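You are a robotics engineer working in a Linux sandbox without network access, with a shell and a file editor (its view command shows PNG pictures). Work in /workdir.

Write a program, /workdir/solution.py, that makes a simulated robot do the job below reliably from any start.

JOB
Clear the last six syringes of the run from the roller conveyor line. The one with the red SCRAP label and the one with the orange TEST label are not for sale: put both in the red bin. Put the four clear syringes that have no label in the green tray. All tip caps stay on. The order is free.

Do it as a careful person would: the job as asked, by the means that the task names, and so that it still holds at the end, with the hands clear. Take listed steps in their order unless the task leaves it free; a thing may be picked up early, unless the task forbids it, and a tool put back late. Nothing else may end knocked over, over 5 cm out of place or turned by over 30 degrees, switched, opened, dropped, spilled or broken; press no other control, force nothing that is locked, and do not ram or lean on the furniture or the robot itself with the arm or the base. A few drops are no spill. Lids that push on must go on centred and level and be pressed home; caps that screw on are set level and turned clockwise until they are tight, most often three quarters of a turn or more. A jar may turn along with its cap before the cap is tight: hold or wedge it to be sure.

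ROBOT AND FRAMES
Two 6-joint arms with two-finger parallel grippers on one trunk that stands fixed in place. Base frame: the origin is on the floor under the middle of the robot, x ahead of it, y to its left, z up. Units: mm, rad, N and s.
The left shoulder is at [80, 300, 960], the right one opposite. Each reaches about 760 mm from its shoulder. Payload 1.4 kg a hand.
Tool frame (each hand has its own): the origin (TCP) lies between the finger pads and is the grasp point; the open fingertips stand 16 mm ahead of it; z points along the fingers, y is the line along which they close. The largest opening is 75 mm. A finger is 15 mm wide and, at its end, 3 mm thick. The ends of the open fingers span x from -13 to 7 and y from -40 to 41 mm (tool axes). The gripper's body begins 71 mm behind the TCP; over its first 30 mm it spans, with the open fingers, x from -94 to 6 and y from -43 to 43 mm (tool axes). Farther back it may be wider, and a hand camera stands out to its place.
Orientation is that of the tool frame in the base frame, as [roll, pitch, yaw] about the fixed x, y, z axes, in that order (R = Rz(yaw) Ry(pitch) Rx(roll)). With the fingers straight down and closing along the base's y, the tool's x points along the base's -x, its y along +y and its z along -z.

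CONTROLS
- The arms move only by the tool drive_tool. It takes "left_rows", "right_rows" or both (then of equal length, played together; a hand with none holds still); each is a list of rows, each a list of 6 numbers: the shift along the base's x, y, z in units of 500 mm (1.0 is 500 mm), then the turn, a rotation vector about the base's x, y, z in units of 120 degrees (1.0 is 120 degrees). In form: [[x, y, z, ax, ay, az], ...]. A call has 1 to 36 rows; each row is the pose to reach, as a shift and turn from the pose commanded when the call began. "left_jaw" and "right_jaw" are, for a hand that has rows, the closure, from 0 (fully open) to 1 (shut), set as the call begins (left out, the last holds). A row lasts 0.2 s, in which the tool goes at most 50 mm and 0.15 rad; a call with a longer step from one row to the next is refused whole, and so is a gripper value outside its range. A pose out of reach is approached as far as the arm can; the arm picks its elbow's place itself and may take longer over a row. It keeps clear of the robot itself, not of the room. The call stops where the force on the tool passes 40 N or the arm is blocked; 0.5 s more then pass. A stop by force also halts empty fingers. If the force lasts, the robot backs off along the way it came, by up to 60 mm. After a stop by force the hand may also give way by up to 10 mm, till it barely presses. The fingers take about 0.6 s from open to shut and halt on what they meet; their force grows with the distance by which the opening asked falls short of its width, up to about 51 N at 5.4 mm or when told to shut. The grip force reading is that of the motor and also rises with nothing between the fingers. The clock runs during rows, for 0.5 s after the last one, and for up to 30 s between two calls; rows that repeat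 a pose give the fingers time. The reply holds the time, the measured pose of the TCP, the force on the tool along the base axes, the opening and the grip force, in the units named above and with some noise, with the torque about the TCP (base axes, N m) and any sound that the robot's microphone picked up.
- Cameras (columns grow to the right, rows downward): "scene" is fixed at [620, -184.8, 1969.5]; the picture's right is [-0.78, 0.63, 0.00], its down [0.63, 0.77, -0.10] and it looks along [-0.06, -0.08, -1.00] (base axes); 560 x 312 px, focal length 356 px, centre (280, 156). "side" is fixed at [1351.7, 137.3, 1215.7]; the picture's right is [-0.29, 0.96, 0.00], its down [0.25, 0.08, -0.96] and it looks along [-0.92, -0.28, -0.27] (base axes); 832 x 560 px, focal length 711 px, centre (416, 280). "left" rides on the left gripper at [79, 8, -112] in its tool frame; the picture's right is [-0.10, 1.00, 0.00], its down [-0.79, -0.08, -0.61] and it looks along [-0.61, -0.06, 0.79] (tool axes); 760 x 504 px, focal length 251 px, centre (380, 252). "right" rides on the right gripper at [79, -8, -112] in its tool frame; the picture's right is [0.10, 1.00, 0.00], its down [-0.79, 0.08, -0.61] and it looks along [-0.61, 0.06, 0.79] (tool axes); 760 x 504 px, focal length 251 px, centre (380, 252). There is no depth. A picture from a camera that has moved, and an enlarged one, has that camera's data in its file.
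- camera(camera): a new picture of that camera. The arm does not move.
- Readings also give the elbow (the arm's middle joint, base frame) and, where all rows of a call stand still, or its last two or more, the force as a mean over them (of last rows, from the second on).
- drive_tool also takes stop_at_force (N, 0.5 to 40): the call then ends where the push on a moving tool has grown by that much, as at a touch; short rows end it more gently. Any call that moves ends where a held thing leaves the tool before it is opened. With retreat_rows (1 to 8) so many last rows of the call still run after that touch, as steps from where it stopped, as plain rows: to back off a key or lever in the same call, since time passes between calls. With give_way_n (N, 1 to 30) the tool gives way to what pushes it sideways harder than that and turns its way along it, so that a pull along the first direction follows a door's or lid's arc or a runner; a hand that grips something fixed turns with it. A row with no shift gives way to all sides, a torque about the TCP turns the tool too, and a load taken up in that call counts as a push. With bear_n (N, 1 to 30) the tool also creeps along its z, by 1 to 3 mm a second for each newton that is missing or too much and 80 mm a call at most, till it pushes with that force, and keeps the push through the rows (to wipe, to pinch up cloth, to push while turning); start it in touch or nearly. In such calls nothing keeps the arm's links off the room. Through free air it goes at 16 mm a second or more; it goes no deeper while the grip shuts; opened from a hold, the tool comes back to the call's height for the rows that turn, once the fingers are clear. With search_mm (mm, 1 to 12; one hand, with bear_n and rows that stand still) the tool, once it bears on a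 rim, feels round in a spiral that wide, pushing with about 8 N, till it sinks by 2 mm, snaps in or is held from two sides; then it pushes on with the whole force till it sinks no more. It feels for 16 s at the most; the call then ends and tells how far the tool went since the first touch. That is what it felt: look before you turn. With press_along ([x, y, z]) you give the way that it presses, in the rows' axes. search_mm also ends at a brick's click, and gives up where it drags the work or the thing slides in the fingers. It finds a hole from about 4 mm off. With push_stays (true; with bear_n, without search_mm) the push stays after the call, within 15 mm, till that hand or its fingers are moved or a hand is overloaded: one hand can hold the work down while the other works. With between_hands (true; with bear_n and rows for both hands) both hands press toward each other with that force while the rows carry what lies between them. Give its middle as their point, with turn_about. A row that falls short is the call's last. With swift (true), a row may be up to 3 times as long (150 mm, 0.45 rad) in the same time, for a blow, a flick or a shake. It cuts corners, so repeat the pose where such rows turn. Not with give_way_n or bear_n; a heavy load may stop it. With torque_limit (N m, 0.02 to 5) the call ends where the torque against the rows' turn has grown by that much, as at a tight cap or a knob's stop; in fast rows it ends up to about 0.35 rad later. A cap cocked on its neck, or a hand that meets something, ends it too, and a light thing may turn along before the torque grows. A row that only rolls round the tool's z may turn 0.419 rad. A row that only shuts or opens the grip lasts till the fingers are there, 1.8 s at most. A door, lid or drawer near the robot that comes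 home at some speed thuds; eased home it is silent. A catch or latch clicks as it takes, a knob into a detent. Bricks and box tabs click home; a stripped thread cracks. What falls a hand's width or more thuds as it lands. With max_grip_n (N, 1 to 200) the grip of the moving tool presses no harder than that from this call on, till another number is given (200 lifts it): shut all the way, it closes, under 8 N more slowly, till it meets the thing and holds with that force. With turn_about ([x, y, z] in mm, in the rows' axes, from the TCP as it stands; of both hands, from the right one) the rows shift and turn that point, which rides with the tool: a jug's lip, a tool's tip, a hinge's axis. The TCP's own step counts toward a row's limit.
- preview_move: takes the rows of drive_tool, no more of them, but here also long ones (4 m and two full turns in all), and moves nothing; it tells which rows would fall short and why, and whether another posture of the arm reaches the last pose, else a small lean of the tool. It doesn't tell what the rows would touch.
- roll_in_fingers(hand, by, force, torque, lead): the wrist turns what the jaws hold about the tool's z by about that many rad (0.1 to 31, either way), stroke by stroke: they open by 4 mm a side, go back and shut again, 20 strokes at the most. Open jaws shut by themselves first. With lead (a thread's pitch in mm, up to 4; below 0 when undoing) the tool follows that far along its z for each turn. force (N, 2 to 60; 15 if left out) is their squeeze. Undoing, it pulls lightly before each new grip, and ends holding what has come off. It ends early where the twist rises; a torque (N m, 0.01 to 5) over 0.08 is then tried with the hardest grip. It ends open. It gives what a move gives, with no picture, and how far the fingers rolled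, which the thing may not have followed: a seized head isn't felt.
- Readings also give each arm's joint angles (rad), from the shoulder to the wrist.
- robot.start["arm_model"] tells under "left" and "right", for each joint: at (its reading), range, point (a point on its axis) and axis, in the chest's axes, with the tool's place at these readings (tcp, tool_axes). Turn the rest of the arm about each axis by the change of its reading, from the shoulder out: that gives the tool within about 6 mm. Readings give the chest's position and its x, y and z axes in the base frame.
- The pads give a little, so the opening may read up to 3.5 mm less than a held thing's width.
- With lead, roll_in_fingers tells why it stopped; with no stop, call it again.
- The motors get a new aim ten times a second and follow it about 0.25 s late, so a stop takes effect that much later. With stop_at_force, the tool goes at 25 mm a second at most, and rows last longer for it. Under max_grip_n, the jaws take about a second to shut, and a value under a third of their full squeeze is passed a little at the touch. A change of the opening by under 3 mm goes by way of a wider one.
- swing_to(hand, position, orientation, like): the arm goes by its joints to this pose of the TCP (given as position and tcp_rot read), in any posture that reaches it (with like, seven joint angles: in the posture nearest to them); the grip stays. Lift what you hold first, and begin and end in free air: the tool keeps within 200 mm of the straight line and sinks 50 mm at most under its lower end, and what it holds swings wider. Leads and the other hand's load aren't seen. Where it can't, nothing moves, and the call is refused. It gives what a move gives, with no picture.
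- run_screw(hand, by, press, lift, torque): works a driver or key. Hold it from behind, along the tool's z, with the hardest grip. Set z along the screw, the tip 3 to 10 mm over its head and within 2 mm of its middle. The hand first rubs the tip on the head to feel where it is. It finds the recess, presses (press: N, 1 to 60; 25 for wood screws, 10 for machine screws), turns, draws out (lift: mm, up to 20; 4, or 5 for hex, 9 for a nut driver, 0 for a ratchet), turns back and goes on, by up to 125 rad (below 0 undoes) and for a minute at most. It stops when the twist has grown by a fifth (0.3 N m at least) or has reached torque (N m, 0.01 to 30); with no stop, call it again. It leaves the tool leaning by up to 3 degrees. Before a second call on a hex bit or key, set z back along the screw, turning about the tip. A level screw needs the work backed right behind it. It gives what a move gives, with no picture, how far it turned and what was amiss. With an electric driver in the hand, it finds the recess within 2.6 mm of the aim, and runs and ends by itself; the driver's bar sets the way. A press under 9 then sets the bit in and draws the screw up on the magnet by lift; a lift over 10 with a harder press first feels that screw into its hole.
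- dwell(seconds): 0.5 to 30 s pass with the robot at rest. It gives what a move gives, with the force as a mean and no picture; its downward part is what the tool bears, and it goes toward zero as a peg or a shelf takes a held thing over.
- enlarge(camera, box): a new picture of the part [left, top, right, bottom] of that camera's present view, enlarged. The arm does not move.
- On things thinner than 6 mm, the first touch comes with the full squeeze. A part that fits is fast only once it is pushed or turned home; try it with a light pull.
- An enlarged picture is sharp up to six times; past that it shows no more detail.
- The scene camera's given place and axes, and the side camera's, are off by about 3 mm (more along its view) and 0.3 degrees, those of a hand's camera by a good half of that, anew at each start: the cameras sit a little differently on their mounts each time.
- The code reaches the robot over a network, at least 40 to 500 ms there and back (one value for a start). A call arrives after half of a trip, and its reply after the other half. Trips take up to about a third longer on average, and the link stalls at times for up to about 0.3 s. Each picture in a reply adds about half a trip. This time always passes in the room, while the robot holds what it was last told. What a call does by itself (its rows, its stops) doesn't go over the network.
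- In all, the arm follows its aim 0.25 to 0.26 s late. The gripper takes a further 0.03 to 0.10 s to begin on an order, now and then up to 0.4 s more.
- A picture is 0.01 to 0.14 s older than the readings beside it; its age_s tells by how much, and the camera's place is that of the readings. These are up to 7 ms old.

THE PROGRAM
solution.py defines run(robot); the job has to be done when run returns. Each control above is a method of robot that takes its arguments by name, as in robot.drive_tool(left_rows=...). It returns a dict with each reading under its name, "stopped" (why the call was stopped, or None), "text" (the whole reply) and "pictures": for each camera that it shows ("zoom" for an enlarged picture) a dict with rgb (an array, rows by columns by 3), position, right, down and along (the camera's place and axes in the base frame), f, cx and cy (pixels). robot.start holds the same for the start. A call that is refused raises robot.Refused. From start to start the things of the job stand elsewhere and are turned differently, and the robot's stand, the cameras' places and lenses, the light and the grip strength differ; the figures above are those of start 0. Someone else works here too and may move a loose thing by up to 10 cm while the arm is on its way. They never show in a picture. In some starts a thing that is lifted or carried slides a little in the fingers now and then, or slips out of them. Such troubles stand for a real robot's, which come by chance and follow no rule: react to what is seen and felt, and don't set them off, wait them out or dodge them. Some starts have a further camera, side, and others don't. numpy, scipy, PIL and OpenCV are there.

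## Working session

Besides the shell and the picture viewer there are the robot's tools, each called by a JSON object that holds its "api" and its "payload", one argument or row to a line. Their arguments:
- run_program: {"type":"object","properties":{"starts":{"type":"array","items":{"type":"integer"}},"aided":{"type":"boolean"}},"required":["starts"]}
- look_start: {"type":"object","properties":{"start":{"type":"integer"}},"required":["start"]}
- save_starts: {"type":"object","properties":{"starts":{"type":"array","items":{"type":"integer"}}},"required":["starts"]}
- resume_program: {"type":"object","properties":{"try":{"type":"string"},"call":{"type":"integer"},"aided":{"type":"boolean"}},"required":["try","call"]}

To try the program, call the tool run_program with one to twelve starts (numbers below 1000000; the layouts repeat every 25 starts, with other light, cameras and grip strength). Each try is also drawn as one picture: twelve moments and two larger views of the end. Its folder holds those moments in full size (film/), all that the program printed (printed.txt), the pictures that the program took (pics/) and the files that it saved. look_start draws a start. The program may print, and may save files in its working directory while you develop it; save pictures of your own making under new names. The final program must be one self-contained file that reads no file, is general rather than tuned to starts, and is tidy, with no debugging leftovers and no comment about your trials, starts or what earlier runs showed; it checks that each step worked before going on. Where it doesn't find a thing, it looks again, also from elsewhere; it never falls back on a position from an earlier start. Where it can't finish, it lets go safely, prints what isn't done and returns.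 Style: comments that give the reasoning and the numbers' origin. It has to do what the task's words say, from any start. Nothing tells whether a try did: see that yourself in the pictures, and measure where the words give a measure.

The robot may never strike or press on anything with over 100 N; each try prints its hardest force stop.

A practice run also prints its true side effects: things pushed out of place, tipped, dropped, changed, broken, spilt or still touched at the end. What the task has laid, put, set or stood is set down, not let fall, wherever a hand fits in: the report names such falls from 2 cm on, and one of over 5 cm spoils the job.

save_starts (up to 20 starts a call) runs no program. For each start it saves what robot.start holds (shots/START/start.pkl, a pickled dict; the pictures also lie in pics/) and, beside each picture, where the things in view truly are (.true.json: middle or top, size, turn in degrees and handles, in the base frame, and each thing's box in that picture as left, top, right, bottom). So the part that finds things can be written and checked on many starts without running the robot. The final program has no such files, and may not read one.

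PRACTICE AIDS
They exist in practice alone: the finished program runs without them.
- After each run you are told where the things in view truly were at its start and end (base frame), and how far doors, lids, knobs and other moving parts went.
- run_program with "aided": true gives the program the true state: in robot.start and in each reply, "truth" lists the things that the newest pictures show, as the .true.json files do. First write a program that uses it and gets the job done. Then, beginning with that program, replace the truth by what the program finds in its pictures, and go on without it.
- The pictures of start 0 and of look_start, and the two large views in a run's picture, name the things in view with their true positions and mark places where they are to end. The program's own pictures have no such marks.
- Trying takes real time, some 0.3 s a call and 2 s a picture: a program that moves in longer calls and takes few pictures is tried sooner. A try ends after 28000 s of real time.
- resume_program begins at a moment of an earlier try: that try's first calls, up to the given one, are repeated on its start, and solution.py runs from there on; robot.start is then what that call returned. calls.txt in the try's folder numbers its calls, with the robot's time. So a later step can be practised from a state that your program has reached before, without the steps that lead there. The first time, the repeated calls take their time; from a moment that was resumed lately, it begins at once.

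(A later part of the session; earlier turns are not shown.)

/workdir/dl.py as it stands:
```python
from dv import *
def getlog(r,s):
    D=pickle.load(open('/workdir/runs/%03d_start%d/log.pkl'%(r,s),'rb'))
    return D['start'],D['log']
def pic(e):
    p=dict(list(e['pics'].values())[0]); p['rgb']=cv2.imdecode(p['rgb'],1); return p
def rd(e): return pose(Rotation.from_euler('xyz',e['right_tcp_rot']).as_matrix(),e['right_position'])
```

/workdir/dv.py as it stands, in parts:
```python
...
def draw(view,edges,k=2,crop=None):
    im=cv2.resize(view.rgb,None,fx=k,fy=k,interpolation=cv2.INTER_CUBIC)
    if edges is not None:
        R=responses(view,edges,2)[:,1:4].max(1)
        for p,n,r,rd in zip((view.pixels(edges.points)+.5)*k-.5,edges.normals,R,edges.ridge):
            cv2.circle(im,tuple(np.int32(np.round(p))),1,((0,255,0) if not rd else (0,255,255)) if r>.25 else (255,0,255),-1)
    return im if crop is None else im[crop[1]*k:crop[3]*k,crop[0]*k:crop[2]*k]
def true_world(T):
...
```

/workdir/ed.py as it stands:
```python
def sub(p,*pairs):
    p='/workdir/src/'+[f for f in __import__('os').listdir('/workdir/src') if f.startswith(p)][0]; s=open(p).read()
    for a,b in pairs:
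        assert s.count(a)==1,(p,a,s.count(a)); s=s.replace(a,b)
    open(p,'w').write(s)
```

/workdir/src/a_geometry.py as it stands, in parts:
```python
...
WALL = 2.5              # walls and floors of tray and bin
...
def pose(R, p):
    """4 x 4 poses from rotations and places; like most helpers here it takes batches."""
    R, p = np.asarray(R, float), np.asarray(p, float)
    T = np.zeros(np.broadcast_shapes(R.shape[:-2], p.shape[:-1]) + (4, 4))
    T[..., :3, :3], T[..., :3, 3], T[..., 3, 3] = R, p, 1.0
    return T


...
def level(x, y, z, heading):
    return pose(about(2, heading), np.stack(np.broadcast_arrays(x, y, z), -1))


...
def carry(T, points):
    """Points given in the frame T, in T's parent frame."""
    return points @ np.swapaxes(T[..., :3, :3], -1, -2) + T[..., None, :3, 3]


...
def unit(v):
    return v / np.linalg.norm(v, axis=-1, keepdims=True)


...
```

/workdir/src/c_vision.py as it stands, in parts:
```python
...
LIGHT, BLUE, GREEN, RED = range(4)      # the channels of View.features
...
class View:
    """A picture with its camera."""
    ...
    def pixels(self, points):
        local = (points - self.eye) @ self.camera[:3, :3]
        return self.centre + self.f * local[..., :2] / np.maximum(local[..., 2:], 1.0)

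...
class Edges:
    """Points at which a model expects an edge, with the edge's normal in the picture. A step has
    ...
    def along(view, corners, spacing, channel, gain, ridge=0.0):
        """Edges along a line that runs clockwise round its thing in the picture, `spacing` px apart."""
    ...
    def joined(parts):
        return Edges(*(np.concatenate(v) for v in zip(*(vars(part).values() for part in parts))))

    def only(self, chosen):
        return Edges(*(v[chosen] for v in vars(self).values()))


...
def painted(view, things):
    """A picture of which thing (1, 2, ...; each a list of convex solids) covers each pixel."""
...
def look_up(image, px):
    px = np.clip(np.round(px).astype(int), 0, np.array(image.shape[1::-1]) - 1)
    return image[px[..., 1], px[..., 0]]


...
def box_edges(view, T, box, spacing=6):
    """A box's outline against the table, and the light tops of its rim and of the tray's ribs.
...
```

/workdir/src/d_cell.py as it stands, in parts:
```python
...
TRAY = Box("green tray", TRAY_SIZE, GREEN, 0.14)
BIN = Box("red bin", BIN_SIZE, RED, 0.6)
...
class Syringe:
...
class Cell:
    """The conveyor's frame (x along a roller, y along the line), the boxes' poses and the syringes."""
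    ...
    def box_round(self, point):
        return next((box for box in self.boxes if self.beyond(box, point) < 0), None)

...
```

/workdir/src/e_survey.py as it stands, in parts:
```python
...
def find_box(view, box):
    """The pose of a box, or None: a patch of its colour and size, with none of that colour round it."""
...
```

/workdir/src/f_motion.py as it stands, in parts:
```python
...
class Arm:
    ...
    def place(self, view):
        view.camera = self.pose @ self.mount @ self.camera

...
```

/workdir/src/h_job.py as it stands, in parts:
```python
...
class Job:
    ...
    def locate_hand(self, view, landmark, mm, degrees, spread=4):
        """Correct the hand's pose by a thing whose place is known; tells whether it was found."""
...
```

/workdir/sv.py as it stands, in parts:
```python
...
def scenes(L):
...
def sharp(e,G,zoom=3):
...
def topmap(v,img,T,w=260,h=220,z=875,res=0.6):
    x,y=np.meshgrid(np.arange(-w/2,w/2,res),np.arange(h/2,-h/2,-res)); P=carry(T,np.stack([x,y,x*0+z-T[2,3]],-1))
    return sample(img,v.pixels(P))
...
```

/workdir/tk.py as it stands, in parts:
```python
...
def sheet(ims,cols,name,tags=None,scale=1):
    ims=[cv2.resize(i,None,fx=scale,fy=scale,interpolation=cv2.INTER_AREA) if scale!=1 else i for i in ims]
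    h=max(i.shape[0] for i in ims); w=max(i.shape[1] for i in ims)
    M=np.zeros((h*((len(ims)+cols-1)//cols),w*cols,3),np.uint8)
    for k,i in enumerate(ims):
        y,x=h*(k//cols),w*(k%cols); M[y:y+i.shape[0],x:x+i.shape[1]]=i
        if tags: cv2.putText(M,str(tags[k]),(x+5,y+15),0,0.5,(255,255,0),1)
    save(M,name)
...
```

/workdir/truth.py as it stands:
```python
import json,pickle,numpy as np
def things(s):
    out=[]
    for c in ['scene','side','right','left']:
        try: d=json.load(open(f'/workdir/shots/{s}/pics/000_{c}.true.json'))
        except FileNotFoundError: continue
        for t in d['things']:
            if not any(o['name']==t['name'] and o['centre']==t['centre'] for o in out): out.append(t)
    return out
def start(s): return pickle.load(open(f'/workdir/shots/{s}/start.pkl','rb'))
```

{"api": "run_program", "payload": {
  "starts": [1,2,9,25],
  "aided": true
}}

```text
start 1: the program ran to its end; ended at 305 s after 330 calls; force stops 0; side effects: none; picture: runs/016_start1/film.png
truly, at the start (base frame, mm): syringe middle [521.0, -568.0, 890.0], turned 0.0 degrees; syringe tray middle [636.0, -345.0, 870.0], turned 179.0 degrees; syringe middle [394.0, -567.0, 890.0], turned 0.0 degrees; syringe middle [331.0, -566.0, 890.0], turned 0.0 degrees; syringe middle [267.0, -567.0, 890.0], turned 0.0 degrees; test syringe middle [458.0, -563.0, 890.0], turned 180.0 degrees; reject bin middle [635.0, -175.0, 897.0], turned 90.0 degrees; scrap syringe middle [204.0, -563.0, 890.0], turned 180.0 degrees; syringe plunger middle [204.0, -584.0, 890.0], slid to -0.0 (shut 0.0, open 66.0); tip cap middle [203.0, -497.0, 890.0], turned 180.0 degrees; syringe plunger middle [267.0, -588.0, 890.0], slid to 0.0 (shut 0.0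, open 66.0); tip cap middle [267.0, -501.0, 891.0], turned 0.0 degrees; syringe plunger middle [331.0, -587.0, 890.0], slid to 0.0 (shut 0.0, open 66.0); tip cap middle [331.0, -500.0, 891.0], turned 0.0 degrees; roller chain middle [346.0, -560.0, 879.0], slid to -0.0 (shut -4.0, open 36.0); syringe plunger middle [394.0, -588.0, 890.0], slid to -0.0 (shut 0.0, open 66.0)
truly, at the end (base frame, mm): syringe middle [521.0, -568.0, 890.0], turned 0.0 degrees; syringe tray middle [636.0, -345.0, 870.0], turned 179.0 degrees; syringe middle [394.0, -567.0, 890.0], turned 0.0 degrees; syringe middle [331.0, -566.0, 890.0], turned 0.0 degrees; syringe middle [267.0, -567.0, 890.0], turned 0.0 degrees; test syringe middle [458.0, -563.0, 890.0], turned 180.0 degrees; reject bin middle [635.0, -175.0, 897.0], turned 90.0 degrees; scrap syringe middle [204.0, -563.0, 890.0], turned 180.0 degrees; syringe plunger middle [267.0, -588.0, 890.0], slid to 0.0 (shut 0.0, open 66.0); syringe plunger middle [204.0, -584.0, 890.0], slid to -0.0 (shut 0.0, open 66.0); tip cap middle [267.0, -501.0, 891.0], turned 0.0 degrees; syringe plunger middle [331.0, -587.0, 890.0], slid to 0.0 (shut 0.0, open 66.0); tip cap middle [203.0, -497.0, 890.0], turned 180.0 degrees; tip cap middle [331.0, -500.0, 891.0], turned 0.0 degrees; roller chain middle [346.0, -560.0, 879.0], slid to -0.0 (shut -4.0, open 36.0); syringe plunger middle [394.0, -588.0, 890.0], slid to -0.0 (shut 0.0, open 66.0)
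truly, parts that move: syringe plunger slides from 0 (shut) to 66 (open) mm: -0 at the start, -0 to -0 on the way, -0 at the end; roller chain slides from -4 (shut) to 36 (open) mm: -0 at the start, -0 to -0 on the way, -0 at the end
Backing off, since the conveyor, the tray or the bin was not found.
Backing off, since the conveyor, the tray or the bin was not found.
Backing off, since the conveyor, the tray or the bin was not found.
Backing off, since the conveyor, the tray or the bin was not found.
Backing off, since the conveyor, the tray or the bin was not found.
Backing off, since the conveyor, the tray or the bin was not found.
Backing off, since the conveyor, the tray or the bin was not found.
Backing off, since the conveyor, the tray or the bin was not found.
Backing off, since the conveyor, the tray or the bin was not found.
Backing off, since the conveyor, the tray or the bin was not found.
Backing off, since the conveyor, the tray or the bin was not found.
NOT DONE: 0 of 4 syringes seen in the green tray.
NOT DONE: 0 of 2 syringes seen in the red bin.

start 2: the program ran to its end; ended at 687 s after 468 calls; force stops 0; side effects: none; picture: runs/016_start2/film.png
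truly, at the start (base frame, mm): syringe middle [471.0, -568.0, 890.0], turned 0.0 degrees; syringe tray middle [585.0, -330.0, 870.0], turned 90.0 degrees; syringe middle [344.0, -567.0, 890.0], turned 0.0 degrees; syringe middle [281.0, -566.0, 890.0], turned 0.0 degrees; syringe middle [217.0, -567.0, 890.0], turned 0.0 degrees; test syringe middle [408.0, -563.0, 890.0], turned 180.0 degrees; reject bin middle [570.0, -168.0, 897.0], turned 79.0 degrees; scrap syringe middle [154.0, -563.0, 890.0], turned 180.0 degrees; syringe plunger middle [154.0, -584.0, 890.0], slid to -0.0 (shut 0.0, open 66.0); tip cap middle [153.0, -497.0, 890.0], turned 180.0 degrees; syringe plunger middle [217.0, -588.0, 890.0], slid to 0.0 (shut 0.0, open 66.0); tip cap middle [217.0, -501.0, 891.0], turned 0.0 degrees; syringe plunger middle [281.0, -587.0, 890.0], slid to 0.0 (shut 0.0, open 66.0); tip cap middle [281.0, -500.0, 891.0], turned 0.0 degrees; roller chain middle [296.0, -560.0, 879.0], slid to -0.0 (shut -4.0, open 36.0); syringe plunger middle [344.0, -588.0, 890.0], slid to -0.0 (shut 0.0, open 66.0)
truly, at the end (base frame, mm): syringe middle [594.0, -349.0, 875.0], turned 91.0 degrees; syringe tray middle [585.0, -332.0, 870.0], turned 90.0 degrees; syringe middle [571.0, -531.0, 896.0], turned 21.0 degrees; syringe middle [593.0, -320.0, 875.0], turned 85.0 degrees; syringe middle [595.0, -283.0, 875.0], turned 92.0 degrees; test syringe middle [587.0, -142.0, 875.0], turned -96.0 degrees; reject bin middle [570.0, -168.0, 897.0], turned 79.0 degrees; scrap syringe middle [539.0, -353.0, 888.0], turned -139.0 degrees; tip cap middle [522.0, -128.0, 872.0], turned -96.0 degrees; tip cap middle [491.0, -307.0, 883.0], turned -139.0 degrees; tip cap middle [529.0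, -284.0, 872.0], turned 92.0 degrees; tip cap middle [527.0, -317.0, 872.0], turned 85.0 degrees; syringe plunger middle [608.0, -146.0, 876.0], slid to -0.0 (shut 0.0, open 66.0); tip cap middle [528.0, -349.0, 872.0], turned 91.0 degrees; syringe plunger middle [554.0, -367.0, 889.0], slid to -0.0 (shut 0.0, open 66.0); syringe plunger middle [616.0, -283.0, 876.0], slid to -0.0 (shut 0.0, open 66.0)
truly, parts that move: syringe plunger slides from 0 (shut) to 66 (open) mm: -0 at the start, -0 to -0 on the way, -0 at the end; roller chain slides from -4 (shut) to 36 (open) mm: -0 at the start, -0 to -0 on the way, -0 at the end; speed dial turns from 0 (shut) to 100 (open) degrees: 50 at the start, 50 to 50 on the way, 50 at the end
Backing off, since dev drop.
Backing off, since the syringe is not between the fingers.
Backing off, since a syringe is not where it was.
Backing off, since a syringe is not where it was.
Backing off, since dev drop.
Backing off, since a syringe is not where it was.
Backing off, since a syringe is not where it was.
Backing off, since a syringe is not where it was.
Backing off, since a syringe is not where it was.
Backing off, since a syringe is not where it was.
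Backing off, since a syringe is not where it was.
Backing off, since a syringe is not where it was.
Backing off, since a syringe is not where it was.
NOT DONE: 2 of 4 syringes seen in the green tray.
NOT DONE: 1 of 2 syringes seen in the red bin.

start 9: the program ran to its end; ended at 662 s after 471 calls; force stops 0; side effects: none; picture: runs/016_start9/film.png
truly, at the start (base frame, mm): syringe middle [521.0, -618.0, 890.0], turned 0.0 degrees; syringe tray middle [619.0, -377.0, 870.0], turned -109.0 degrees; syringe middle [394.0, -617.0, 890.0], turned 0.0 degrees; syringe middle [331.0, -616.0, 890.0], turned 0.0 degrees; syringe middle [267.0, -617.0, 890.0], turned 0.0 degrees; test syringe middle [458.0, -613.0, 890.0], turned 180.0 degrees; reject bin middle [599.0, -142.0, 897.0], turned -176.0 degrees; scrap syringe middle [204.0, -613.0, 890.0], turned 180.0 degrees; tip cap middle [203.0, -547.0, 890.0], turned 180.0 degrees; syringe plunger middle [204.0, -634.0, 890.0], slid to -0.0 (shut 0.0, open 66.0); tip cap middle [267.0, -551.0, 891.0], turned 0.0 degrees; syringe plunger middle [267.0, -638.0, 890.0], slid to 0.0 (shut 0.0, open 66.0); tip cap middle [331.0, -550.0, 891.0], turned 0.0 degrees; syringe plunger middle [331.0, -637.0, 890.0], slid to 0.0 (shut 0.0, open 66.0); roller chain middle [346.0, -610.0, 879.0], slid to -0.0 (shut -4.0, open 36.0); tip cap middle [394.0, -551.0, 891.0], turned 0.0 degrees
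truly, at the end (base frame, mm): syringe middle [628.0, -363.0, 875.0], turned 57.0 degrees; syringe tray middle [619.0, -371.0, 870.0], turned -108.0 degrees; syringe middle [626.0, -390.0, 875.0], turned -114.0 degrees; syringe middle [649.0, -325.0, 875.0], turned -107.0 degrees; syringe middle [596.0, -413.0, 875.0], turned 74.0 degrees; test syringe middle [635.0, -124.0, 875.0], turned 5.0 degrees; reject bin middle [598.0, -140.0, 897.0], turned -176.0 degrees; scrap syringe middle [459.0, -591.0, 892.0], turned -4.0 degrees; tip cap middle [565.0, -343.0, 872.0], turned 57.0 degrees; tip cap middle [589.0, -299.0, 872.0], turned -107.0 degrees; tip cap middle [563.0, -370.0, 872.0], turned -114.0 degrees; syringe plunger middle [576.0, -407.0, 876.0], slid to -0.0 (shut 0.0, open 66.0); tip cap middle [640.0, -190.0, 872.0], turned 5.0 degrees; syringe plunger middle [633.0, -104.0, 876.0], slid to -0.0 (shut 0.0, open 66.0); roller chain middle [346.0, -610.0, 879.0], slid to -0.0 (shut -4.0, open 36.0); syringe plunger middle [459.0, -570.0, 893.0], slid to 0.0 (shut 0.0, open 66.0)
truly, parts that move: syringe plunger slides from 0 (shut) to 66 (open) mm: -0 at the start, -0 to -0 on the way, 0 at the end; roller chain slides from -4 (shut) to 36 (open) mm: -0 at the start, -0 to -0 on the way, -0 at the end; conveyor emergency stop slides from 0 (shut) to 8 (open) mm: 0 at the start, 0 to 0 on the way, 0 at the end; speed dial turns from 0 (shut) to 100 (open) degrees: 50 at the start, 50 to 50 on the way, 50 at the end
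Backing off, since dev drop.
Backing off, since dev drop.
Backing off, since dev drop.
Backing off, since dev drop.
Backing off, since dev drop.
Backing off, since a syringe is not where it was.
Backing off, since a syringe is not where it was.
Backing off, since a syringe is not where it was.
Backing off, since the syringe sits askew in the fingers.
Backing off, since a syringe is not where it was.
Backing off, since a syringe is not where it was.
Backing off, since a syringe is not where it was.
Backing off, since a syringe is not where it was.
Backing off, since a syringe is not where it was.
Backing off, since a syringe is not where it was.
Done: 4 of 4 syringes seen in the green tray.
NOT DONE: 1 of 2 syringes seen in the red bin.

start 25: the program ran to its end; ended at 607 s after 468 calls; force stops 1, the hardest at 40 N; side effects: none; picture: runs/016_start25/film.png
truly, at the start (base frame, mm): syringe middle [770.0, -316.0, 890.0], turned 45.0 degrees; syringe tray middle [683.0, -89.0, 872.0], turned 115.0 degrees; syringe middle [680.0, -405.0, 890.0], turned 45.0 degrees; syringe middle [634.0, -450.0, 890.0], turned 45.0 degrees; syringe middle [589.0, -495.0, 890.0], turned 45.0 degrees; test syringe middle [722.0, -357.0, 890.0], turned -135.0 degrees; reject bin middle [573.0, 42.0, 897.0], turned 135.0 degrees; scrap syringe middle [542.0, -537.0, 890.0], turned -135.0 degrees; sponge middle [530.0, 219.0, 876.0]; tip cap middle [543.0, -448.0, 891.0], turned 45.0 degrees; tip cap middle [495.0, -490.0, 890.0], turned -135.0 degrees; tip cap middle [587.0, -403.0, 891.0], turned 45.0 degrees; tip cap middle [633.0, -359.0, 891.0], turned 45.0 degrees; roller chain middle [641.0, -434.0, 879.0], slid to -0.0 (shut -4.0, open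 36.0); tip cap middle [675.0, -311.0, 890.0], turned -135.0 degrees; syringe plunger middle [604.0, -510.0, 890.0], slid to 0.0 (shut 0.0, open 66.0)
truly, at the end (base frame, mm): syringe middle [723.0, -124.0, 883.0], turned 118.0 degrees; syringe tray middle [683.0, -89.0, 872.0], turned 115.0 degrees; syringe middle [687.0, -61.0, 876.0], turned 107.0 degrees; syringe middle [708.0, -165.0, 891.0], turned -83.0 degrees; syringe middle [699.0, -94.0, 877.0], turned 115.0 degrees; test syringe middle [575.0, 82.0, 875.0], turned -50.0 degrees; reject bin middle [567.0, 75.0, 897.0], turned 129.0 degrees; scrap syringe middle [593.0, -25.0, 871.0], turned 134.0 degrees; sponge middle [530.0, 219.0, 876.0]; syringe plunger middle [592.0, 95.0, 876.0], slid to 0.0 (shut 0.0, open 66.0); tip cap middle [523.0, 41.0, 872.0], turned -50.0 degrees; tip cap middle [540.0, -64.0, 868.0], turned 134.0 degrees; tip cap middle [642.0, -173.0, 892.0], turned -83.0 degrees; tip cap middle [628.0, -89.0, 873.0], turned 107.0 degrees; kitchen scale middle [746.0, 350.0, 869.0], turned 135.0 degrees; tip cap middle [640.0, -121.0, 874.0], turned 115.0 degrees
truly, parts that move: roller chain slides from -4 (shut) to 36 (open) mm: -0 at the start, -0 to -0 on the way, -0 at the end; syringe plunger slides from 0 (shut) to 66 (open) mm: 0 at the start, 0 to 0 on the way, 0 at the end; conveyor emergency stop slides from 0 (shut) to 8 (open) mm: 0 at the start, 0 to 0 on the way, 0 at the end; kitchen scale tare button slides from 0 (shut) to 2 (open) mm: -0 at the start, -0 to -0 on the way, -0 at the end
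Backing off, since dev drop.
Backing off, since dev drop.
Backing off, since the syringe is not between the fingers.
Backing off, since dev drop.
Backing off, since a syringe is not where it was.
Backing off, since a syringe is not where it was.
Backing off, since dev drop.
276.8 CALL 217 stopped in row 7 (right hand): the force on the tool passed its limit at 40 N (the readings are from after the stop); the commanded pose is now the measured one e
Backing off, since a move was stopped (stopped in row 7 (right hand): the force on the tool passed its limit at 40 N (the readings are from after the stop); the commanded pose is now the measured one).
Backing off, since a syringe is not where it was.
Backing off, since a syringe is not where it was.
Backing off, since dev drop.
Backing off, since a syringe is not where it was.
Backing off, since a syringe is not where it was.
Backing off, since a syringe is not where it was.
NOT DONE: 3 of 4 syringes seen in the green tray.
NOT DONE: 1 of 2 syringes seen in the red bin.
```

```bash
cd /workdir; head -24 runs/016_start1/notes.txt | cut -c1-100; cat sv.py t2.py; cat > t3.py <<'EOF'
from sv import *
EOF
```

```text
  0.0  fit 0 find_mount 0.94 0.78 [ 2.4 -1.5 -1.9] [0. 0. 0.]
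  3.8  fit - find_box 0.57 0.39
  3.8  fit - find_box 0.45 0.31
  3.8  fit - find_line 0.70 0.68
  3.8  fit - find_line 0.68 0.66
  3.8  fit - find_line 0.67 0.63
 10.8  fit - find_box 0.44 0.31
 17.1  fit 1 find_box 0.34 0.13 [-26.8   3.5   0. ] [ 0.   0.  -0.1]
 20.5  fit 2 find_box 0.40 0.20 [-14.8 -24.5   0. ] [0.  0.  4.3]
 23.8  fit 3 find_box 0.12 0.04 [ 5.8 -4.3  0. ] [ 0.   0.  -6.4]
 23.8 TROUBLE the conveyor, the tray or the bin was not found
 31.5  fit - find_box 0.56 0.40
 31.5  fit - find_box 0.44 0.31
 31.5  fit - find_line 0.70 0.68
 31.5  fit - find_line 0.69 0.67
 31.5  fit - find_line 0.67 0.64
 38.5  fit - find_box 0.44 0.31
 45.0  fit 4 find_box 0.33 0.14 [-30.5   3.7   0. ] [ 0.   0.  -0.4]
 48.4  fit 5 find_box 0.39 0.20 [-11.  -25.6   0. ] [0.  0.  4.1]
 51.7  fit 6 find_box 0.12 0.03 [ 5.9 -4.7  0. ] [ 0.   0.  -5.9]
 51.7 TROUBLE the conveyor, the tray or the bin was not found
 59.6  fit - find_box 0.58 0.39
 59.6  fit - find_box 0.44 0.31
 59.6  fit - find_line 0.70 0.67
from dl import *
class Replay:
    def __init__(s,G): s.G=list(G)
    def enlarge(s,camera,box):
        for e in s.G:
            if e['kw']['box']==box: return {'pictures':{'zoom':pic(e)}}
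        raise KeyError
def scenes(L):
    "(time, whole picture, tiles)"
    for i,e in enumerate(L):
        if e['name']=='camera' and e['kw']['camera']=='scene':
            G=[]
            for f in L[i+1:]:
                if f['name']!='enlarge': break
                G.append(f)
            yield e,G
def sharp(e,G,zoom=3):
    picture=pic(e); size = np.array(picture["rgb"].shape[1::-1]); tile=size//zoom
    whole = dict(picture, rgb=cv2.resize(picture["rgb"], None, fx=zoom, fy=zoom), **{key: zoom * picture[key] for key in ("f", "cx", "cy")})
    for g in G:
        part=pic(g); corner=np.array(g['kw']['box'][:2])
        scale = whole["f"] / part["f"]
        left, top = np.array([whole["cx"] - scale * part["cx"], whole["cy"] - scale * part["cy"]]) - zoom * corner
        warp = np.array([[scale, 0, left + (scale - 1) / 2], [0, scale, top + (scale - 1) / 2]])
        rgb = cv2.warpAffine(part["rgb"], warp, tuple(map(int, zoom * tile)), borderMode=cv2.BORDER_REPLICATE)
        (x0, y0), (x1, y1) = np.int32([zoom * corner, zoom * (corner + tile)])
        gain = whole["rgb"][y0:y1, x0:x1].mean((0, 1)) / rgb.mean((0, 1))
        whole["rgb"][y0:y1, x0:x1] = np.clip(rgb * gain, 0, 255)
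    return View(whole)
FOOT=np.array([60,-300,919.])
def cell_of(v):
    c=Cell(); c.boxes={b:find_box(v,b) for b in (TRAY,BIN)}; c.line=find_line(v,(c.boxes[TRAY][:3,3]+FOOT)/2); return c
def topmap(v,img,T,w=260,h=220,z=875,res=0.6):
    x,y=np.meshgrid(np.arange(-w/2,w/2,res),np.arange(h/2,-h/2,-res)); P=carry(T,np.stack([x,y,x*0+z-T[2,3]],-1))
    return sample(img,v.pixels(P))
if __name__=='__main__':
    ims=[]
    for a in sys.argv[1:]:
        r,s,ks=a.split(':'); st,L=getlog(int(r),int(s)); S=list(scenes(L))
        for k in ks.split(','):
            v=sharp(*S[int(k)]); c=cell_of(v); T=c.boxes[TRAY]; print(S[int(k)][0]['n'],len(S[int(k)][1]))
            g=lambda im:cv2.cvtColor(np.uint8(np.clip(im,0,1)*255),cv2.COLOR_GRAY2RGB)
            ims+=[topmap(v,v.rgb,T),g(topmap(v,standing_out(v,c,None),T)),g(topmap(v,v.features,T)[...,GREEN]*2+.4)]
    sheet(ims,3,'a')
import sv
from sv import *
import dv
ROWS=[]
def nt(*a):
    if a[0]=='spot': ROWS.append(a[1:])
dv.note=nt
for a in sys.argv[1:]:
    r,s=map(int,a.split(':')[:2]); st,L=getlog(r,s); S=list(scenes(L)); before=None; line=None
    for k,(e,G) in enumerate(S[:9]):
        t=time.time(); v=sharp(e,G); c=Cell(line); c.boxes={b:find_box(v,b) for b in (TRAY,BIN)}
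        if any(T is None for T in c.boxes.values()): print(a,k,'box missing'); continue
        if line is None: line=c.line=find_line(v,(c.boxes[TRAY][:3,3]+FOOT)/2)
        ROWS.clear(); c.syringes=list(find_syringes(v,c,before,FOOT))
        out=[]
        for p,h,txt in ROWS:
            kind='T' if c.box_round(p) is TRAY else 'B' if c.box_round(p) else 'V' if abs(p[2]-VALLEY_Z)<.6 else 'o'
            out.append('%s%s'%(kind,txt.replace('0.','').replace('1.00','99').replace(' L00','').replace(' ','/'))+('' if kind!='V' or abs(np.cos((h-135)*DEG))<.2 or np.cos((h-110)*DEG)>0 else '!'))
        print(a,k,len(c.syringes),' '.join(out))
        before=before or (v,[box_solid(T_, box) for box, T_ in c.boxes.items()]+[solid for s_ in c.syringes for solid in syringe_solids(s_.pose)])
    print('%.1fs'%(time.time()-t))
```

```bash
cd /workdir; cat > t3.py <<'EOF'
from sv import *
import dv
r,s,k=map(int,sys.argv[1].split(':')); st,L=getlog(r,s); S=list(scenes(L)); v=sharp(*S[k])
W=true_world(TR.things(s%25)); ims=[]
e=Edges.joined([box_edges(v,W['tray'],TRAY,4),box_edges(v,W['bin'],BIN,4)])
c=v.pixels((W['tray'][:3,3]+W['bin'][:3,3])/2).astype(int); print(v.eye,v.f,c)
crop=[max(c[0]-260,0),max(c[1]-220,0),c[0]+260,c[1]+220]
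sheet([draw(v,None,1,crop),draw(v,e,1,crop)],2,'a',scale=1.3)
EOF
python t3.py 16:1:0
```

```text
[ 503.3 -342.2 1971.4] 1026.6 [973 681]
```

View /workdir/view/a.png

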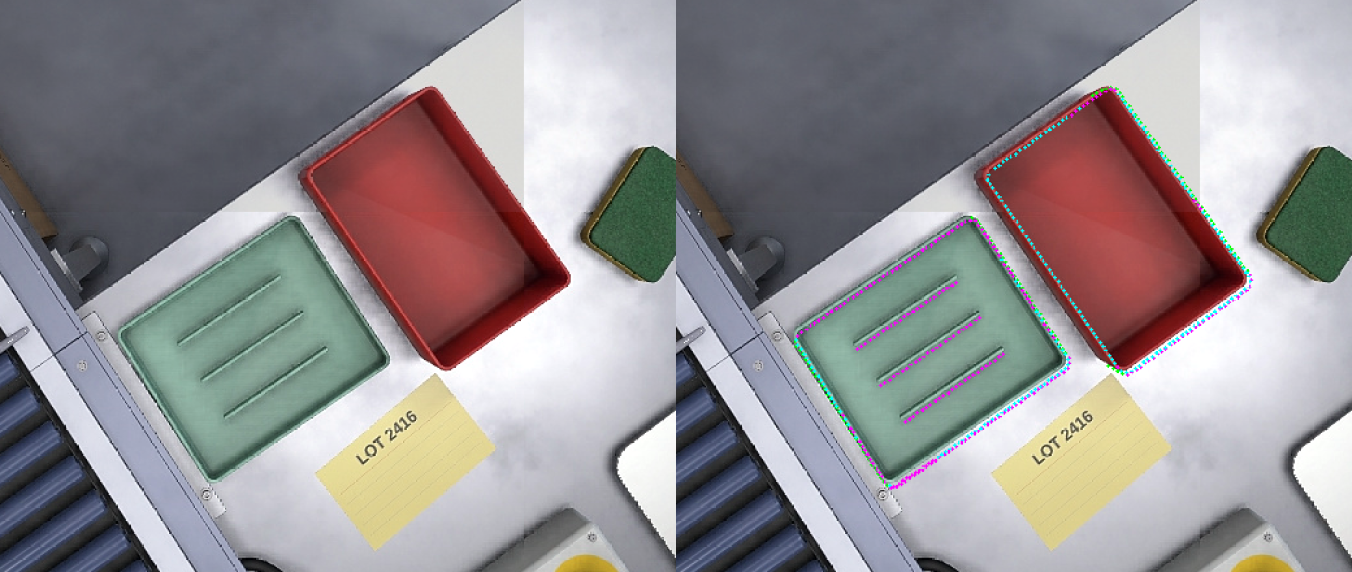

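```bash
cd /workdir; cat > tv.py <<'EOF'
"tv.py run:start:k,k  top map of k-th scene survey with true syringe axes (aided) and notes' spots"
from sv import *
import re
def truth_syr(T):
    caps=[np.array(t['centre']) for t in T if t['name']=='tip cap']; out=[]
    for t in T:
        if t['name'].endswith('syringe'):
            c=np.array(t['centre'],float); h=np.radians(t['yaw'])+np.pi/2; d=np.array([np.cos(h),np.sin(h),0])
            if t['name']!='syringe': d=-d
            for q in caps:
                if abs(np.linalg.norm(q-c)-66)<3 and abs(unit(q-c)@d)>0.9: d=unit(q-c)
            out.append((t['name'],c+9.5*d,d))
    return out
if __name__=='__main__':
    ims=[];tags=[]
    for a in sys.argv[1:]:
        r,s,ks=a.split(':'); st,L=getlog(int(r),int(s)); S=list(scenes(L)); print([(i,round(e['time'])if 'time' in e else e['n']) for i,(e,G) in enumerate(S)])
        for k in map(int,ks.split(',')):
            v=sharp(*S[k]); W=true_world(TR.things(int(s)%25)); c=W['tray'][:3,3]+[-40,-20,0]; T=level(*c,0)
            ims.append(topmap(v,v.rgb,T,w=420,h=560,z=885,res=1.0)); tags.append('%s %d'%(s,k))
    sheet(ims,3,'a',tags)
EOF
for s in 2 9 25; do echo == $s; grep -e 'TROUBLE' -e '---' -e 'CALL' -e 'sight_syr' -e shut -e opened runs/016_start$s/notes.txt | awk '/sight_syr/{printf "(%s:%s) ",$3,$5; next} /---/{printf "\n"} {printf "%s ",substr($0,1,48)}' | sed 's/  */ /g'; echo; done; python tv.py 16:2:3,-1 16:9:6,-1 16:25:5,-1
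```

```text
== 2

 3.9 --- [ 411. -556. 890.] True 18.0 (2:0.77) (3:0.43) (5:0.75) 28.8 shut 17.1 [ 1. -0.5 0.2] 55.6 opened 24.9 
 62.4 --- [ 348. -561. 890.] False 18.0 (12:0.79) (13:0.36) (15:0.80) 83.7 shut 16.9 [ 0.2 -0.6 0.4] 91.5 CALL drop [ 578. -518. 932.] 95.8 TROUBLE dev drop 
104.1 --- [ 581. -552. 901.] False 18.0 (18:0.59) (19:0.56) (21:0.77) 125.8 shut 0.0 [ 1.2 -0.6 5.3] 125.8 TROUBLE the syringe is not between the fin 
136.7 --- [ 581. -552. 901.] False 18.0 (23:0.42) (24:0.62) (26:0.52) (27:0.38) 151.0 TROUBLE a syringe is not where it was 
161.6 --- [ 475. -561. 890.] False 18.0 (29:0.78) (30:0.52) (32:0.79) 183.4 shut 16.9 [-0.3 -0.9 -0.1] 203.0 opened 24.8 
209.0 --- [ 284. -560. 890.] False 18.0 (39:0.78) (40:0.47) (42:0.77) 231.2 shut 16.9 [-0.7 -2.3 -0.1] 252.5 opened 24.8 
258.5 --- [ 221. -560. 890.] False 18.0 (49:0.78) (50:0.41) (52:0.77) 280.7 shut 16.6 [-0.4 -1.7 -0.3] 301.3 opened 24.9 
307.3 --- [ 587. -572. 901.] False 18.0 (59:0.47) (60:0.47) 320.2 TROUBLE a syringe is not where it was 
330.4 --- [ 157. -556. 890.] True 18.0 (62:0.74) (63:0.38) (65:0.76) 353.5 shut 17.0 [-0.7 -3.7 0.2] 363.9 CALL drop [ 572. -312. 977.] 368.4 TROUBLE dev drop 
392.8 --- [ 612. -350. 874.] False 18.0 (69:0.52) (70:0.46) 398.8 TROUBLE a syringe is not where it was 
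426.3 --- [ 612. -350. 874.] False 18.0 (73:0.56) (74:0.50) (76:0.50) 435.9 TROUBLE a syringe is not where it was 
466.4 --- [ 612. -350. 874.] False 18.0 (79:0.56) (80:0.53) (82:0.52) 476.2 TROUBLE a syringe is not where it was 
506.3 --- [ 612. -350. 874.] False 18.0 (85:0.53) (86:0.53) 512.8 TROUBLE a syringe is not where it was 
540.4 --- [ 587. -572. 901.] False 18.0 (89:0.46) (90:0.48) 548.5 TROUBLE a syringe is not where it was 
576.9 --- [ 581. -552. 901.] False 18.0 (93:0.42) (94:0.61) (96:0.53) (97:0.51) 586.7 TROUBLE a syringe is not where it was 
615.3 --- [613. -86. 871.] False 18.0 (100:0.30) (101:0.22) 622.4 TROUBLE a syringe is not where it was 
649.3 --- [ 581. -552. 901.] False 18.0 (104:0.43) (105:0.54) 657.2 TROUBLE a syringe is not where it was 
== 9

 3.7 --- [ 518. -611. 890.] False 18.0 (2:0.81) (3:0.40) (5:0.84) 22.9 shut 16.8 [ 0.6 -1.2 1.2] 28.0 CALL drop [ 547. -589. 940.] 31.9 TROUBLE dev drop 
 39.9 --- [ 567. -637. 901.] False 18.0 (8:0.99) (9:0.51) (11:0.99) 59.9 shut 16.9 [-0.3 -0.7 3.6] 75.1 opened 24.9 
 80.6 --- [ 454. -607. 890.] True 18.0 (18:0.76) (19:0.41) (21:0.75) 100.6 shut 17.0 [-0.9 -1.3 -0.7] 126.6 opened 25.2 
133.9 --- [ 391. -611. 890.] False 18.0 (28:0.79) (29:0.34) (31:0.81) 150.6 shut 17.0 [ 0.2 -3.2 -0.4] 156.4 CALL drop [ 551. -592. 933.] 160.3 TROUBLE dev drop 
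168.5 --- [ 550. -603. 890.] False 18.0 (34:0.80) (35:0.40) (37:0.84) 187.4 shut 16.7 [-0.6 -1.5 2.2] 202.6 opened 24.5 
208.3 --- [ 328. -610. 890.] False 18.0 (44:0.77) (45:0.40) (47:0.80) 225.3 shut 16.7 [-0.6 -2.6 -0.1] 228.7 CALL drop [ 419. -605. 946.] 233.0 TROUBLE dev drop 
244.5 --- [ 455. -608. 890.] False 18.0 (50:0.77) (51:0.37) (53:0.79) 261.6 shut 17.0 [ 0. -2.8 -0.1] 277.6 opened 24.7 
283.6 --- [ 264. -611. 890.] False 18.0 (60:0.90) (61:0.44) (63:0.75) 300.6 shut 16.8 [ 0.8 -3.7 -0.5] 304.6 CALL drop [ 420. -622. 946.] 308.9 TROUBLE dev drop 
321.1 --- [ 460. -637. 901.] False 18.0 (66:0.97) (67:0.47) (69:0.93) 338.0 shut 17.0 [-0.9 -0.2 0.9] 354.8 opened 25.0 
360.5 --- [ 200. -608. 890.] True 18.0 (76:0.79) (77:0.51) (79:0.78) 379.5 shut 17.1 [-0.3 0.1 -1. ] 389.0 CALL drop [ 581. -278. 984.] 392.9 TROUBLE dev drop 
401.1 --- [ 593. -250. 871.] True 18.0 (82:0.62) (83:0.48) (85:0.41) 415.9 TROUBLE a syringe is not where it was 
426.2 --- [ 591. -249. 871.] True 18.0 (87:0.65) (88:0.61) (90:0.49) 443.2 TROUBLE a syringe is not where it was 
453.2 --- [ 591. -255. 871.] True 18.0 (92:0.64) (93:0.64) (95:0.48) 468.1 TROUBLE a syringe is not where it was 
478.3 --- [ 587. -257. 871.] True 18.0 (97:0.66) (98:0.57) (100:0.67) 495.6 shut 14.2 [ 1.3 0. -1.4] 497.3 TROUBLE the syringe sits askew in the fing 526.2 opened 25.2 
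533.5 --- [ 454. -603. 890.] True 7.5 (209:0.53) (210:0.49) 544.0 TROUBLE a syringe is not where it was 
554.1 --- [ 454. -603. 890.] True 7.5 (212:0.52) (213:0.43) 564.6 TROUBLE a syringe is not where it was 
575.1 --- [ 454. -603. 890.] True 18.0 (215:0.48) (216:0.39) 587.6 TROUBLE a syringe is not where it was 
596.4 --- [ 454. -603. 890.] True 18.0 (218:0.49) (219:0.45) 609.0 TROUBLE a syringe is not where it was 
617.5 --- [ 454. -603. 890.] True 7.5 (221:0.54) (222:0.47) 628.0 TROUBLE a syringe is not where it was 
639.0 --- [ 454. -603. 890.] True 7.5 (224:0.54) (225:0.43) 649.4 TROUBLE a syringe is not where it was 
== 25

 3.0 --- [ 671. -396. 890.] False 18.0 (2:0.84) (3:0.37) (5:0.88) 18.8 shut 16.9 [ 1.9 -1.8 1.3] 32.2 opened 24.8 
 38.4 --- [ 626. -440. 890.] False 18.0 (12:0.82) (13:0.42) (15:0.84) 52.7 shut 17.0 [ 2.3 -0.8 0.3] 56.4 CALL drop [ 630. -365. 941.] 59.9 TROUBLE dev drop 
 66.8 --- [ 642. -357. 901.] False 18.0 (18:0.83) (19:0.44) (21:0.82) 81.1 shut 16.0 [ 0.7 -0.8 4.2] 87.1 CALL drop [ 643. -275. 963.] 90.6 TROUBLE dev drop 
 97.3 --- [ 687. -282. 901.] False 18.0 (129:0.66) (130:0.45) (132:0.71) 112.6 shut 0.3 [ 1.4 -0.6 8.9] 112.6 TROUBLE the syringe is not between the fin 
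123.8 --- [ 688. -281. 901.] False 18.0 (134:0.71) (135:0.52) (137:0.72) 138.7 shut 15.5 [-0.5 -1.3 1.5] 147.2 CALL drop [ 675. -167. 987.] 150.9 TROUBLE dev drop 
158.6 --- [ 700. -156. 871.] False 18.0 (245:0.40) (246:0.38) 166.3 TROUBLE a syringe is not where it was 
177.0 --- [ 700. -156. 871.] False 18.0 (248:0.40) (249:0.36) 184.7 TROUBLE a syringe is not where it was 
195.9 --- [ 581. -485. 890.] False 18.0 (251:0.82) (252:0.37) (254:0.84) 209.9 shut 17.0 [ 2.9 -2.4 1. ] 225.0 opened 24.8 
231.6 --- [ 533. -527. 890.] True 18.0 (261:0.74) (262:0.37) (264:0.77) 247.8 shut 16.8 [ 1.7 -1.3 1.1] 255.4 CALL drop [582. -41. 986.] 258.9 TROUBLE dev drop 
265.7 --- [583. -37. 871.] True 18.0 (267:0.66) (268:0.58) 276.8 CALL 217 stopped in row 7 (right hand): th 276.8 TROUBLE a move was stopped (stopped in row 
287.5 --- [517. -35. 871.] False 18.0 (270:0.55) (271:0.49) 295.3 TROUBLE a syringe is not where it was 
302.6 --- [516. -35. 871.] False 18.0 (273:0.49) (274:0.55) 310.3 TROUBLE a syringe is not where it was 
317.9 --- [ 762. -307. 890.] False 7.5 (276:0.86) (277:0.29) (279:0.86) 336.0 shut 7.6 [ 1.4 -0.3 -2.5] 349.8 opened 25.2 
355.8 --- [ 429. -647. 890.] False 18.0 (282:0.88) (283:0.34) (285:0.89) 370.8 shut 16.7 [ 2.2 -3.2 0.8] 377.4 CALL drop [ 634. -324. 944.] 380.9 TROUBLE dev drop 
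388.3 --- [ 652. -327. 901.] False 18.0 (288:0.70) (289:0.52) (291:0.74) 402.9 shut 16.8 [ 0.2 1.7 -0.8] 431.4 opened 25.5 
437.4 --- [ 713. -348. 890.] True 7.5 (722:0.84) (723:0.41) (725:0.79) 454.1 shut 6.9 [ 0.3 1.2 -4.6] 468.4 opened 24.9 
474.4 --- [ 427. -646. 890.] True 18.0 (728:0.85) (729:0.36) (731:0.90) 491.0 shut 17.1 [ 2.7 -4.3 1.2] 513.2 opened 25.0 
529.9 --- [ 656. -135. 874.] False 18.0 (739:0.10) (740:0.26) 535.2 TROUBLE a syringe is not where it was 
552.5 --- [ 701. -164. 871.] False 18.0 (743:0.48) (744:0.47) 557.8 TROUBLE a syringe is not where it was 
578.7 --- [ 699. -164. 871.] False 18.0 (747:0.55) (748:0.50) (750:0.40) 587.2 TROUBLE a syringe is not where it was 
[(0, 2), (1, 38), (2, 64), (3, 84), (4, 100), (5, 131), (6, 162), (7, 192), (8, 206), (9, 232), (10, 242), (11, 258), (12, 268), (13, 287), (14, 297), (15, 316), (16, 326), (17, 342), (18, 352), (19, 368), (20, 378), (21, 396), (22, 406), (23, 422), (24, 432), (25, 448), (26, 458)]
[(0, 2), (1, 29), (2, 58), (3, 94), (4, 120), (5, 150), (6, 175), (7, 206), (8, 231), (9, 261), (10, 287), (11, 304), (12, 321), (13, 338), (14, 361), (15, 379), (16, 393), (17, 407), (18, 421), (19, 435), (20, 449), (21, 463)]
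[(0, 2), (1, 33), (2, 58), (3, 82), (4, 101), (5, 125), (6, 138), (7, 151), (8, 181), (9, 206), (10, 221), (11, 234), (12, 246), (13, 270), (14, 294), (15, 327), (16, 351), (17, 383), (18, 391), (19, 405), (20, 413), (21, 427), (22, 435), (23, 452), (24, 460)]
```

View /workdir/view/a.png

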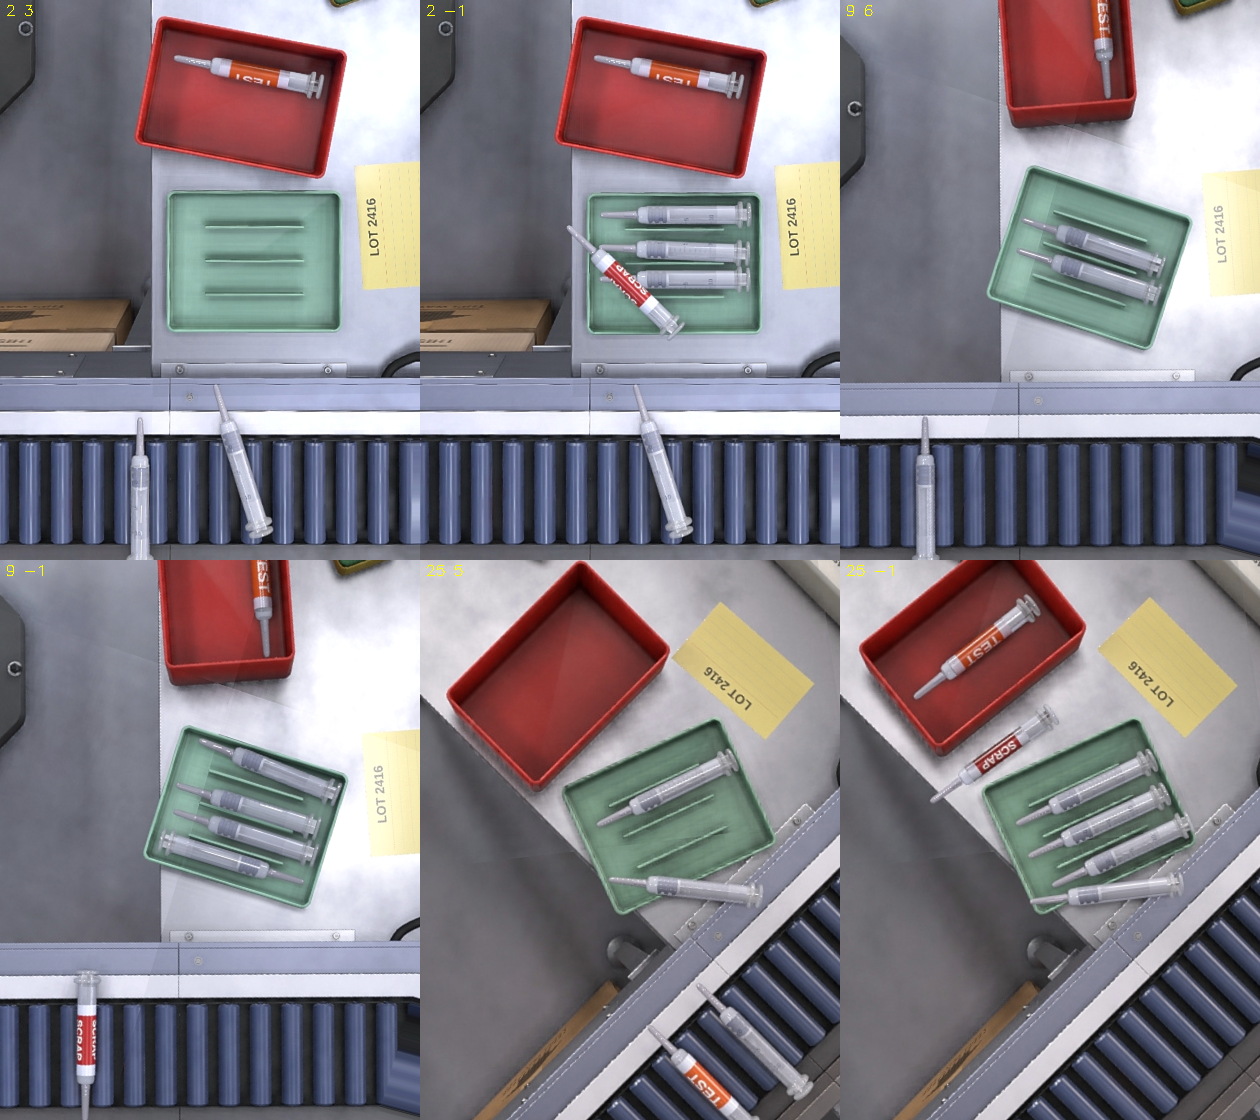

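```bash
cd /workdir; cat > rj.py <<'EOF'
"rebuild the Job as it was at a logged hand picture"
from sv import *
import dv
exec(open('/workdir/src/h_job.py').read(),dv.__dict__); Job=dv.Job
def jobs(r,s):
    st,L=getlog(r,s); job=Job(type('R',(),{'start':st}))
    for e in L:
        if 'state' not in e: continue
        S=e['state']; arm=job.arm; v=View(pic(e)); arm.shift,arm.twist,arm.width=S['shift'],S['twist'],S['width']
        arm.reading=v.camera@np.linalg.inv(arm.camera); arm.place(v)
        c=job.cell=Cell(S['line']); c.boxes={b:S['boxes'][b.name] for b in (TRAY,BIN) if b.name in S['boxes']}; c.syringes=[Syringe(p.copy(),l) for p,l in S['syr']]
        job.held=S['held'] and Syringe(*S['held']); job.hold=S['hold']
        yield job,v,e
EOF
cat > t_box.py <<'EOF'
from rj import *
R=[(15,100),(15,113),(15,51),(15,52),(15,53),(15,54),(16,2),(16,9),(16,25),(16,1)]
for r,s in R:
    st,L=getlog(r,s); S=list(scenes(L)); out=[]; F=[]; _f=dv.fit_edges
    def spy(*a): F.append(_f(*a)); return F[-1]
    dv.fit_edges=spy
    for k in (0,-1):
        v=sharp(*S[k])
        for b in (TRAY,BIN): T=find_box(v,b); out.append('%.2f'%F[-1].support)
    sup={TRAY:[],BIN:[]}
    for job,v,e in jobs(r,s):
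        if job.held and job.cell.complete:
            b=job.cell.box_round(job.arm.pose[:3,3])
            if b: job.locate_hand(v,b,7,3); sup[b].append((F[-1].support,F[-1].weakest))
    dv.fit_edges=_f
    print(r,s,out,*['%s min %s med %s'%(b.name,np.min(x,0).round(2),np.median(x,0).round(2)) for b,x in sup.items() if x])
EOF
python t_box.py; python - <<'EOF'
from ed import sub
sub('c',('''    parts += [Edges.along(view, carry(T, ridge), spacing, LIGHT, 6.0, WALL / 2) for ridge in ridges]
    return Edges.joined(parts)''','''    ridges = Edges.joined([Edges.along(view, carry(T, ridge), spacing, LIGHT, 6.0, WALL / 2) for ridge in ridges])
    # Where the rim borders on the table, glare may make it the darker of the two.
    inside = cv2.distanceTransform(painted(view, [[line]]), cv2.DIST_L2, 3)
    return Edges.joined(parts + [ridges.only(look_up(inside, view.pixels(ridges.points)) > ridges.ridge + 3)])'''))
EOF
python t_box.py
```

```text
15 100 ['0.82', '0.91', '0.75', '0.90'] green tray min [0.68 0.51] med [0.86 0.71] red bin min [0.72 0.45] med [0.81 0.5 ]
15 113 ['0.81', '0.73', '0.82', '0.73'] green tray min [0.73 0.54] med [0.84 0.67] red bin min [0.77 0.51] med [0.79 0.68]
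15 51 ['0.78', '0.66', '0.81', '0.67'] green tray min [0.7  0.24] med [0.88 0.58] red bin min [0.83 0.58] med [0.84 0.69]
15 52 ['0.91', '0.71', '0.89', '0.73'] green tray min [0.68 0.36] med [0.86 0.54] red bin min [0.61 0.46] med [0.64 0.47]
15 53 ['0.79', '0.91', '0.72', '0.91'] green tray min [0.86 0.64] med [0.91 0.72] red bin min [0.8  0.59] med [0.82 0.63]
15 54 ['0.90', '0.88', '0.79', '0.89'] green tray min [0.71 0.52] med [0.88 0.61] red bin min [0.75 0.45] med [0.77 0.47]
16 2 ['0.78', '0.74', '0.78', '0.74'] green tray min [0.84 0.53] med [0.95 0.69] red bin min [0.81 0.67] med [0.85 0.73]
16 9 ['0.70', '0.89', '0.71', '0.89'] green tray min [0.91 0.7 ] med [0.94 0.78] red bin min [0.83 0.62] med [0.84 0.64]
16 25 ['0.79', '0.67', '0.63', '0.70'] green tray min [0.58 0.28] med [0.71 0.34] red bin min [0.72 0.46] med [0.72 0.49]
16 1 ['0.52', '0.44', '0.53', '0.43']
15 100 ['0.92', '0.98', '0.84', '0.99'] green tray min [0.87 0.61] med [0.98 0.91] red bin min [0.86 0.  ] med [0.98 0.86]
15 113 ['0.99', '1.00', '0.99', '1.00'] green tray min [0.88 0.69] med [0.96 0.85] red bin min [0.96 0.71] med [0.98 0.91]
15 51 ['1.00', '0.96', '0.99', '0.99'] green tray min [0.82 0.2 ] med [0.97 0.87] red bin min [0.97 0.83] med [1. 1.]
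15 52 ['1.00', '0.99', '0.97', '0.99'] green tray min [0.94 0.65] med [0.98 0.89] red bin min [0.95 0.41] med [0.99 0.78]
15 53 ['1.00', '1.00', '0.96', '1.00'] green tray min [0.96 0.67] med [0.98 0.89] red bin min [0.95 0.46] med [1.   0.97]
15 54 ['0.99', '1.00', '0.82', '0.99'] green tray min [0.94 0.54] med [0.98 0.87] red bin min [0.94 0.48] med [0.96 0.75]
16 2 ['1.00', '1.00', '0.94', '1.00'] green tray min [0.99 0.94] med [0.99 0.96] red bin min [1. 1.] med [1. 1.]
16 9 ['0.99', '0.98', '0.99', '0.98'] green tray min [0.97 0.82] med [0.98 0.89] red bin min [0.99 0.95] med [1.   0.98]
16 25 ['1.00', '1.00', '0.84', '1.00'] green tray min [0.67 0.32] med [0.9  0.58] red bin min [0.84 0.62] med [0.87 0.65]
16 1 ['0.65', '0.90', '0.68', '0.92']
```

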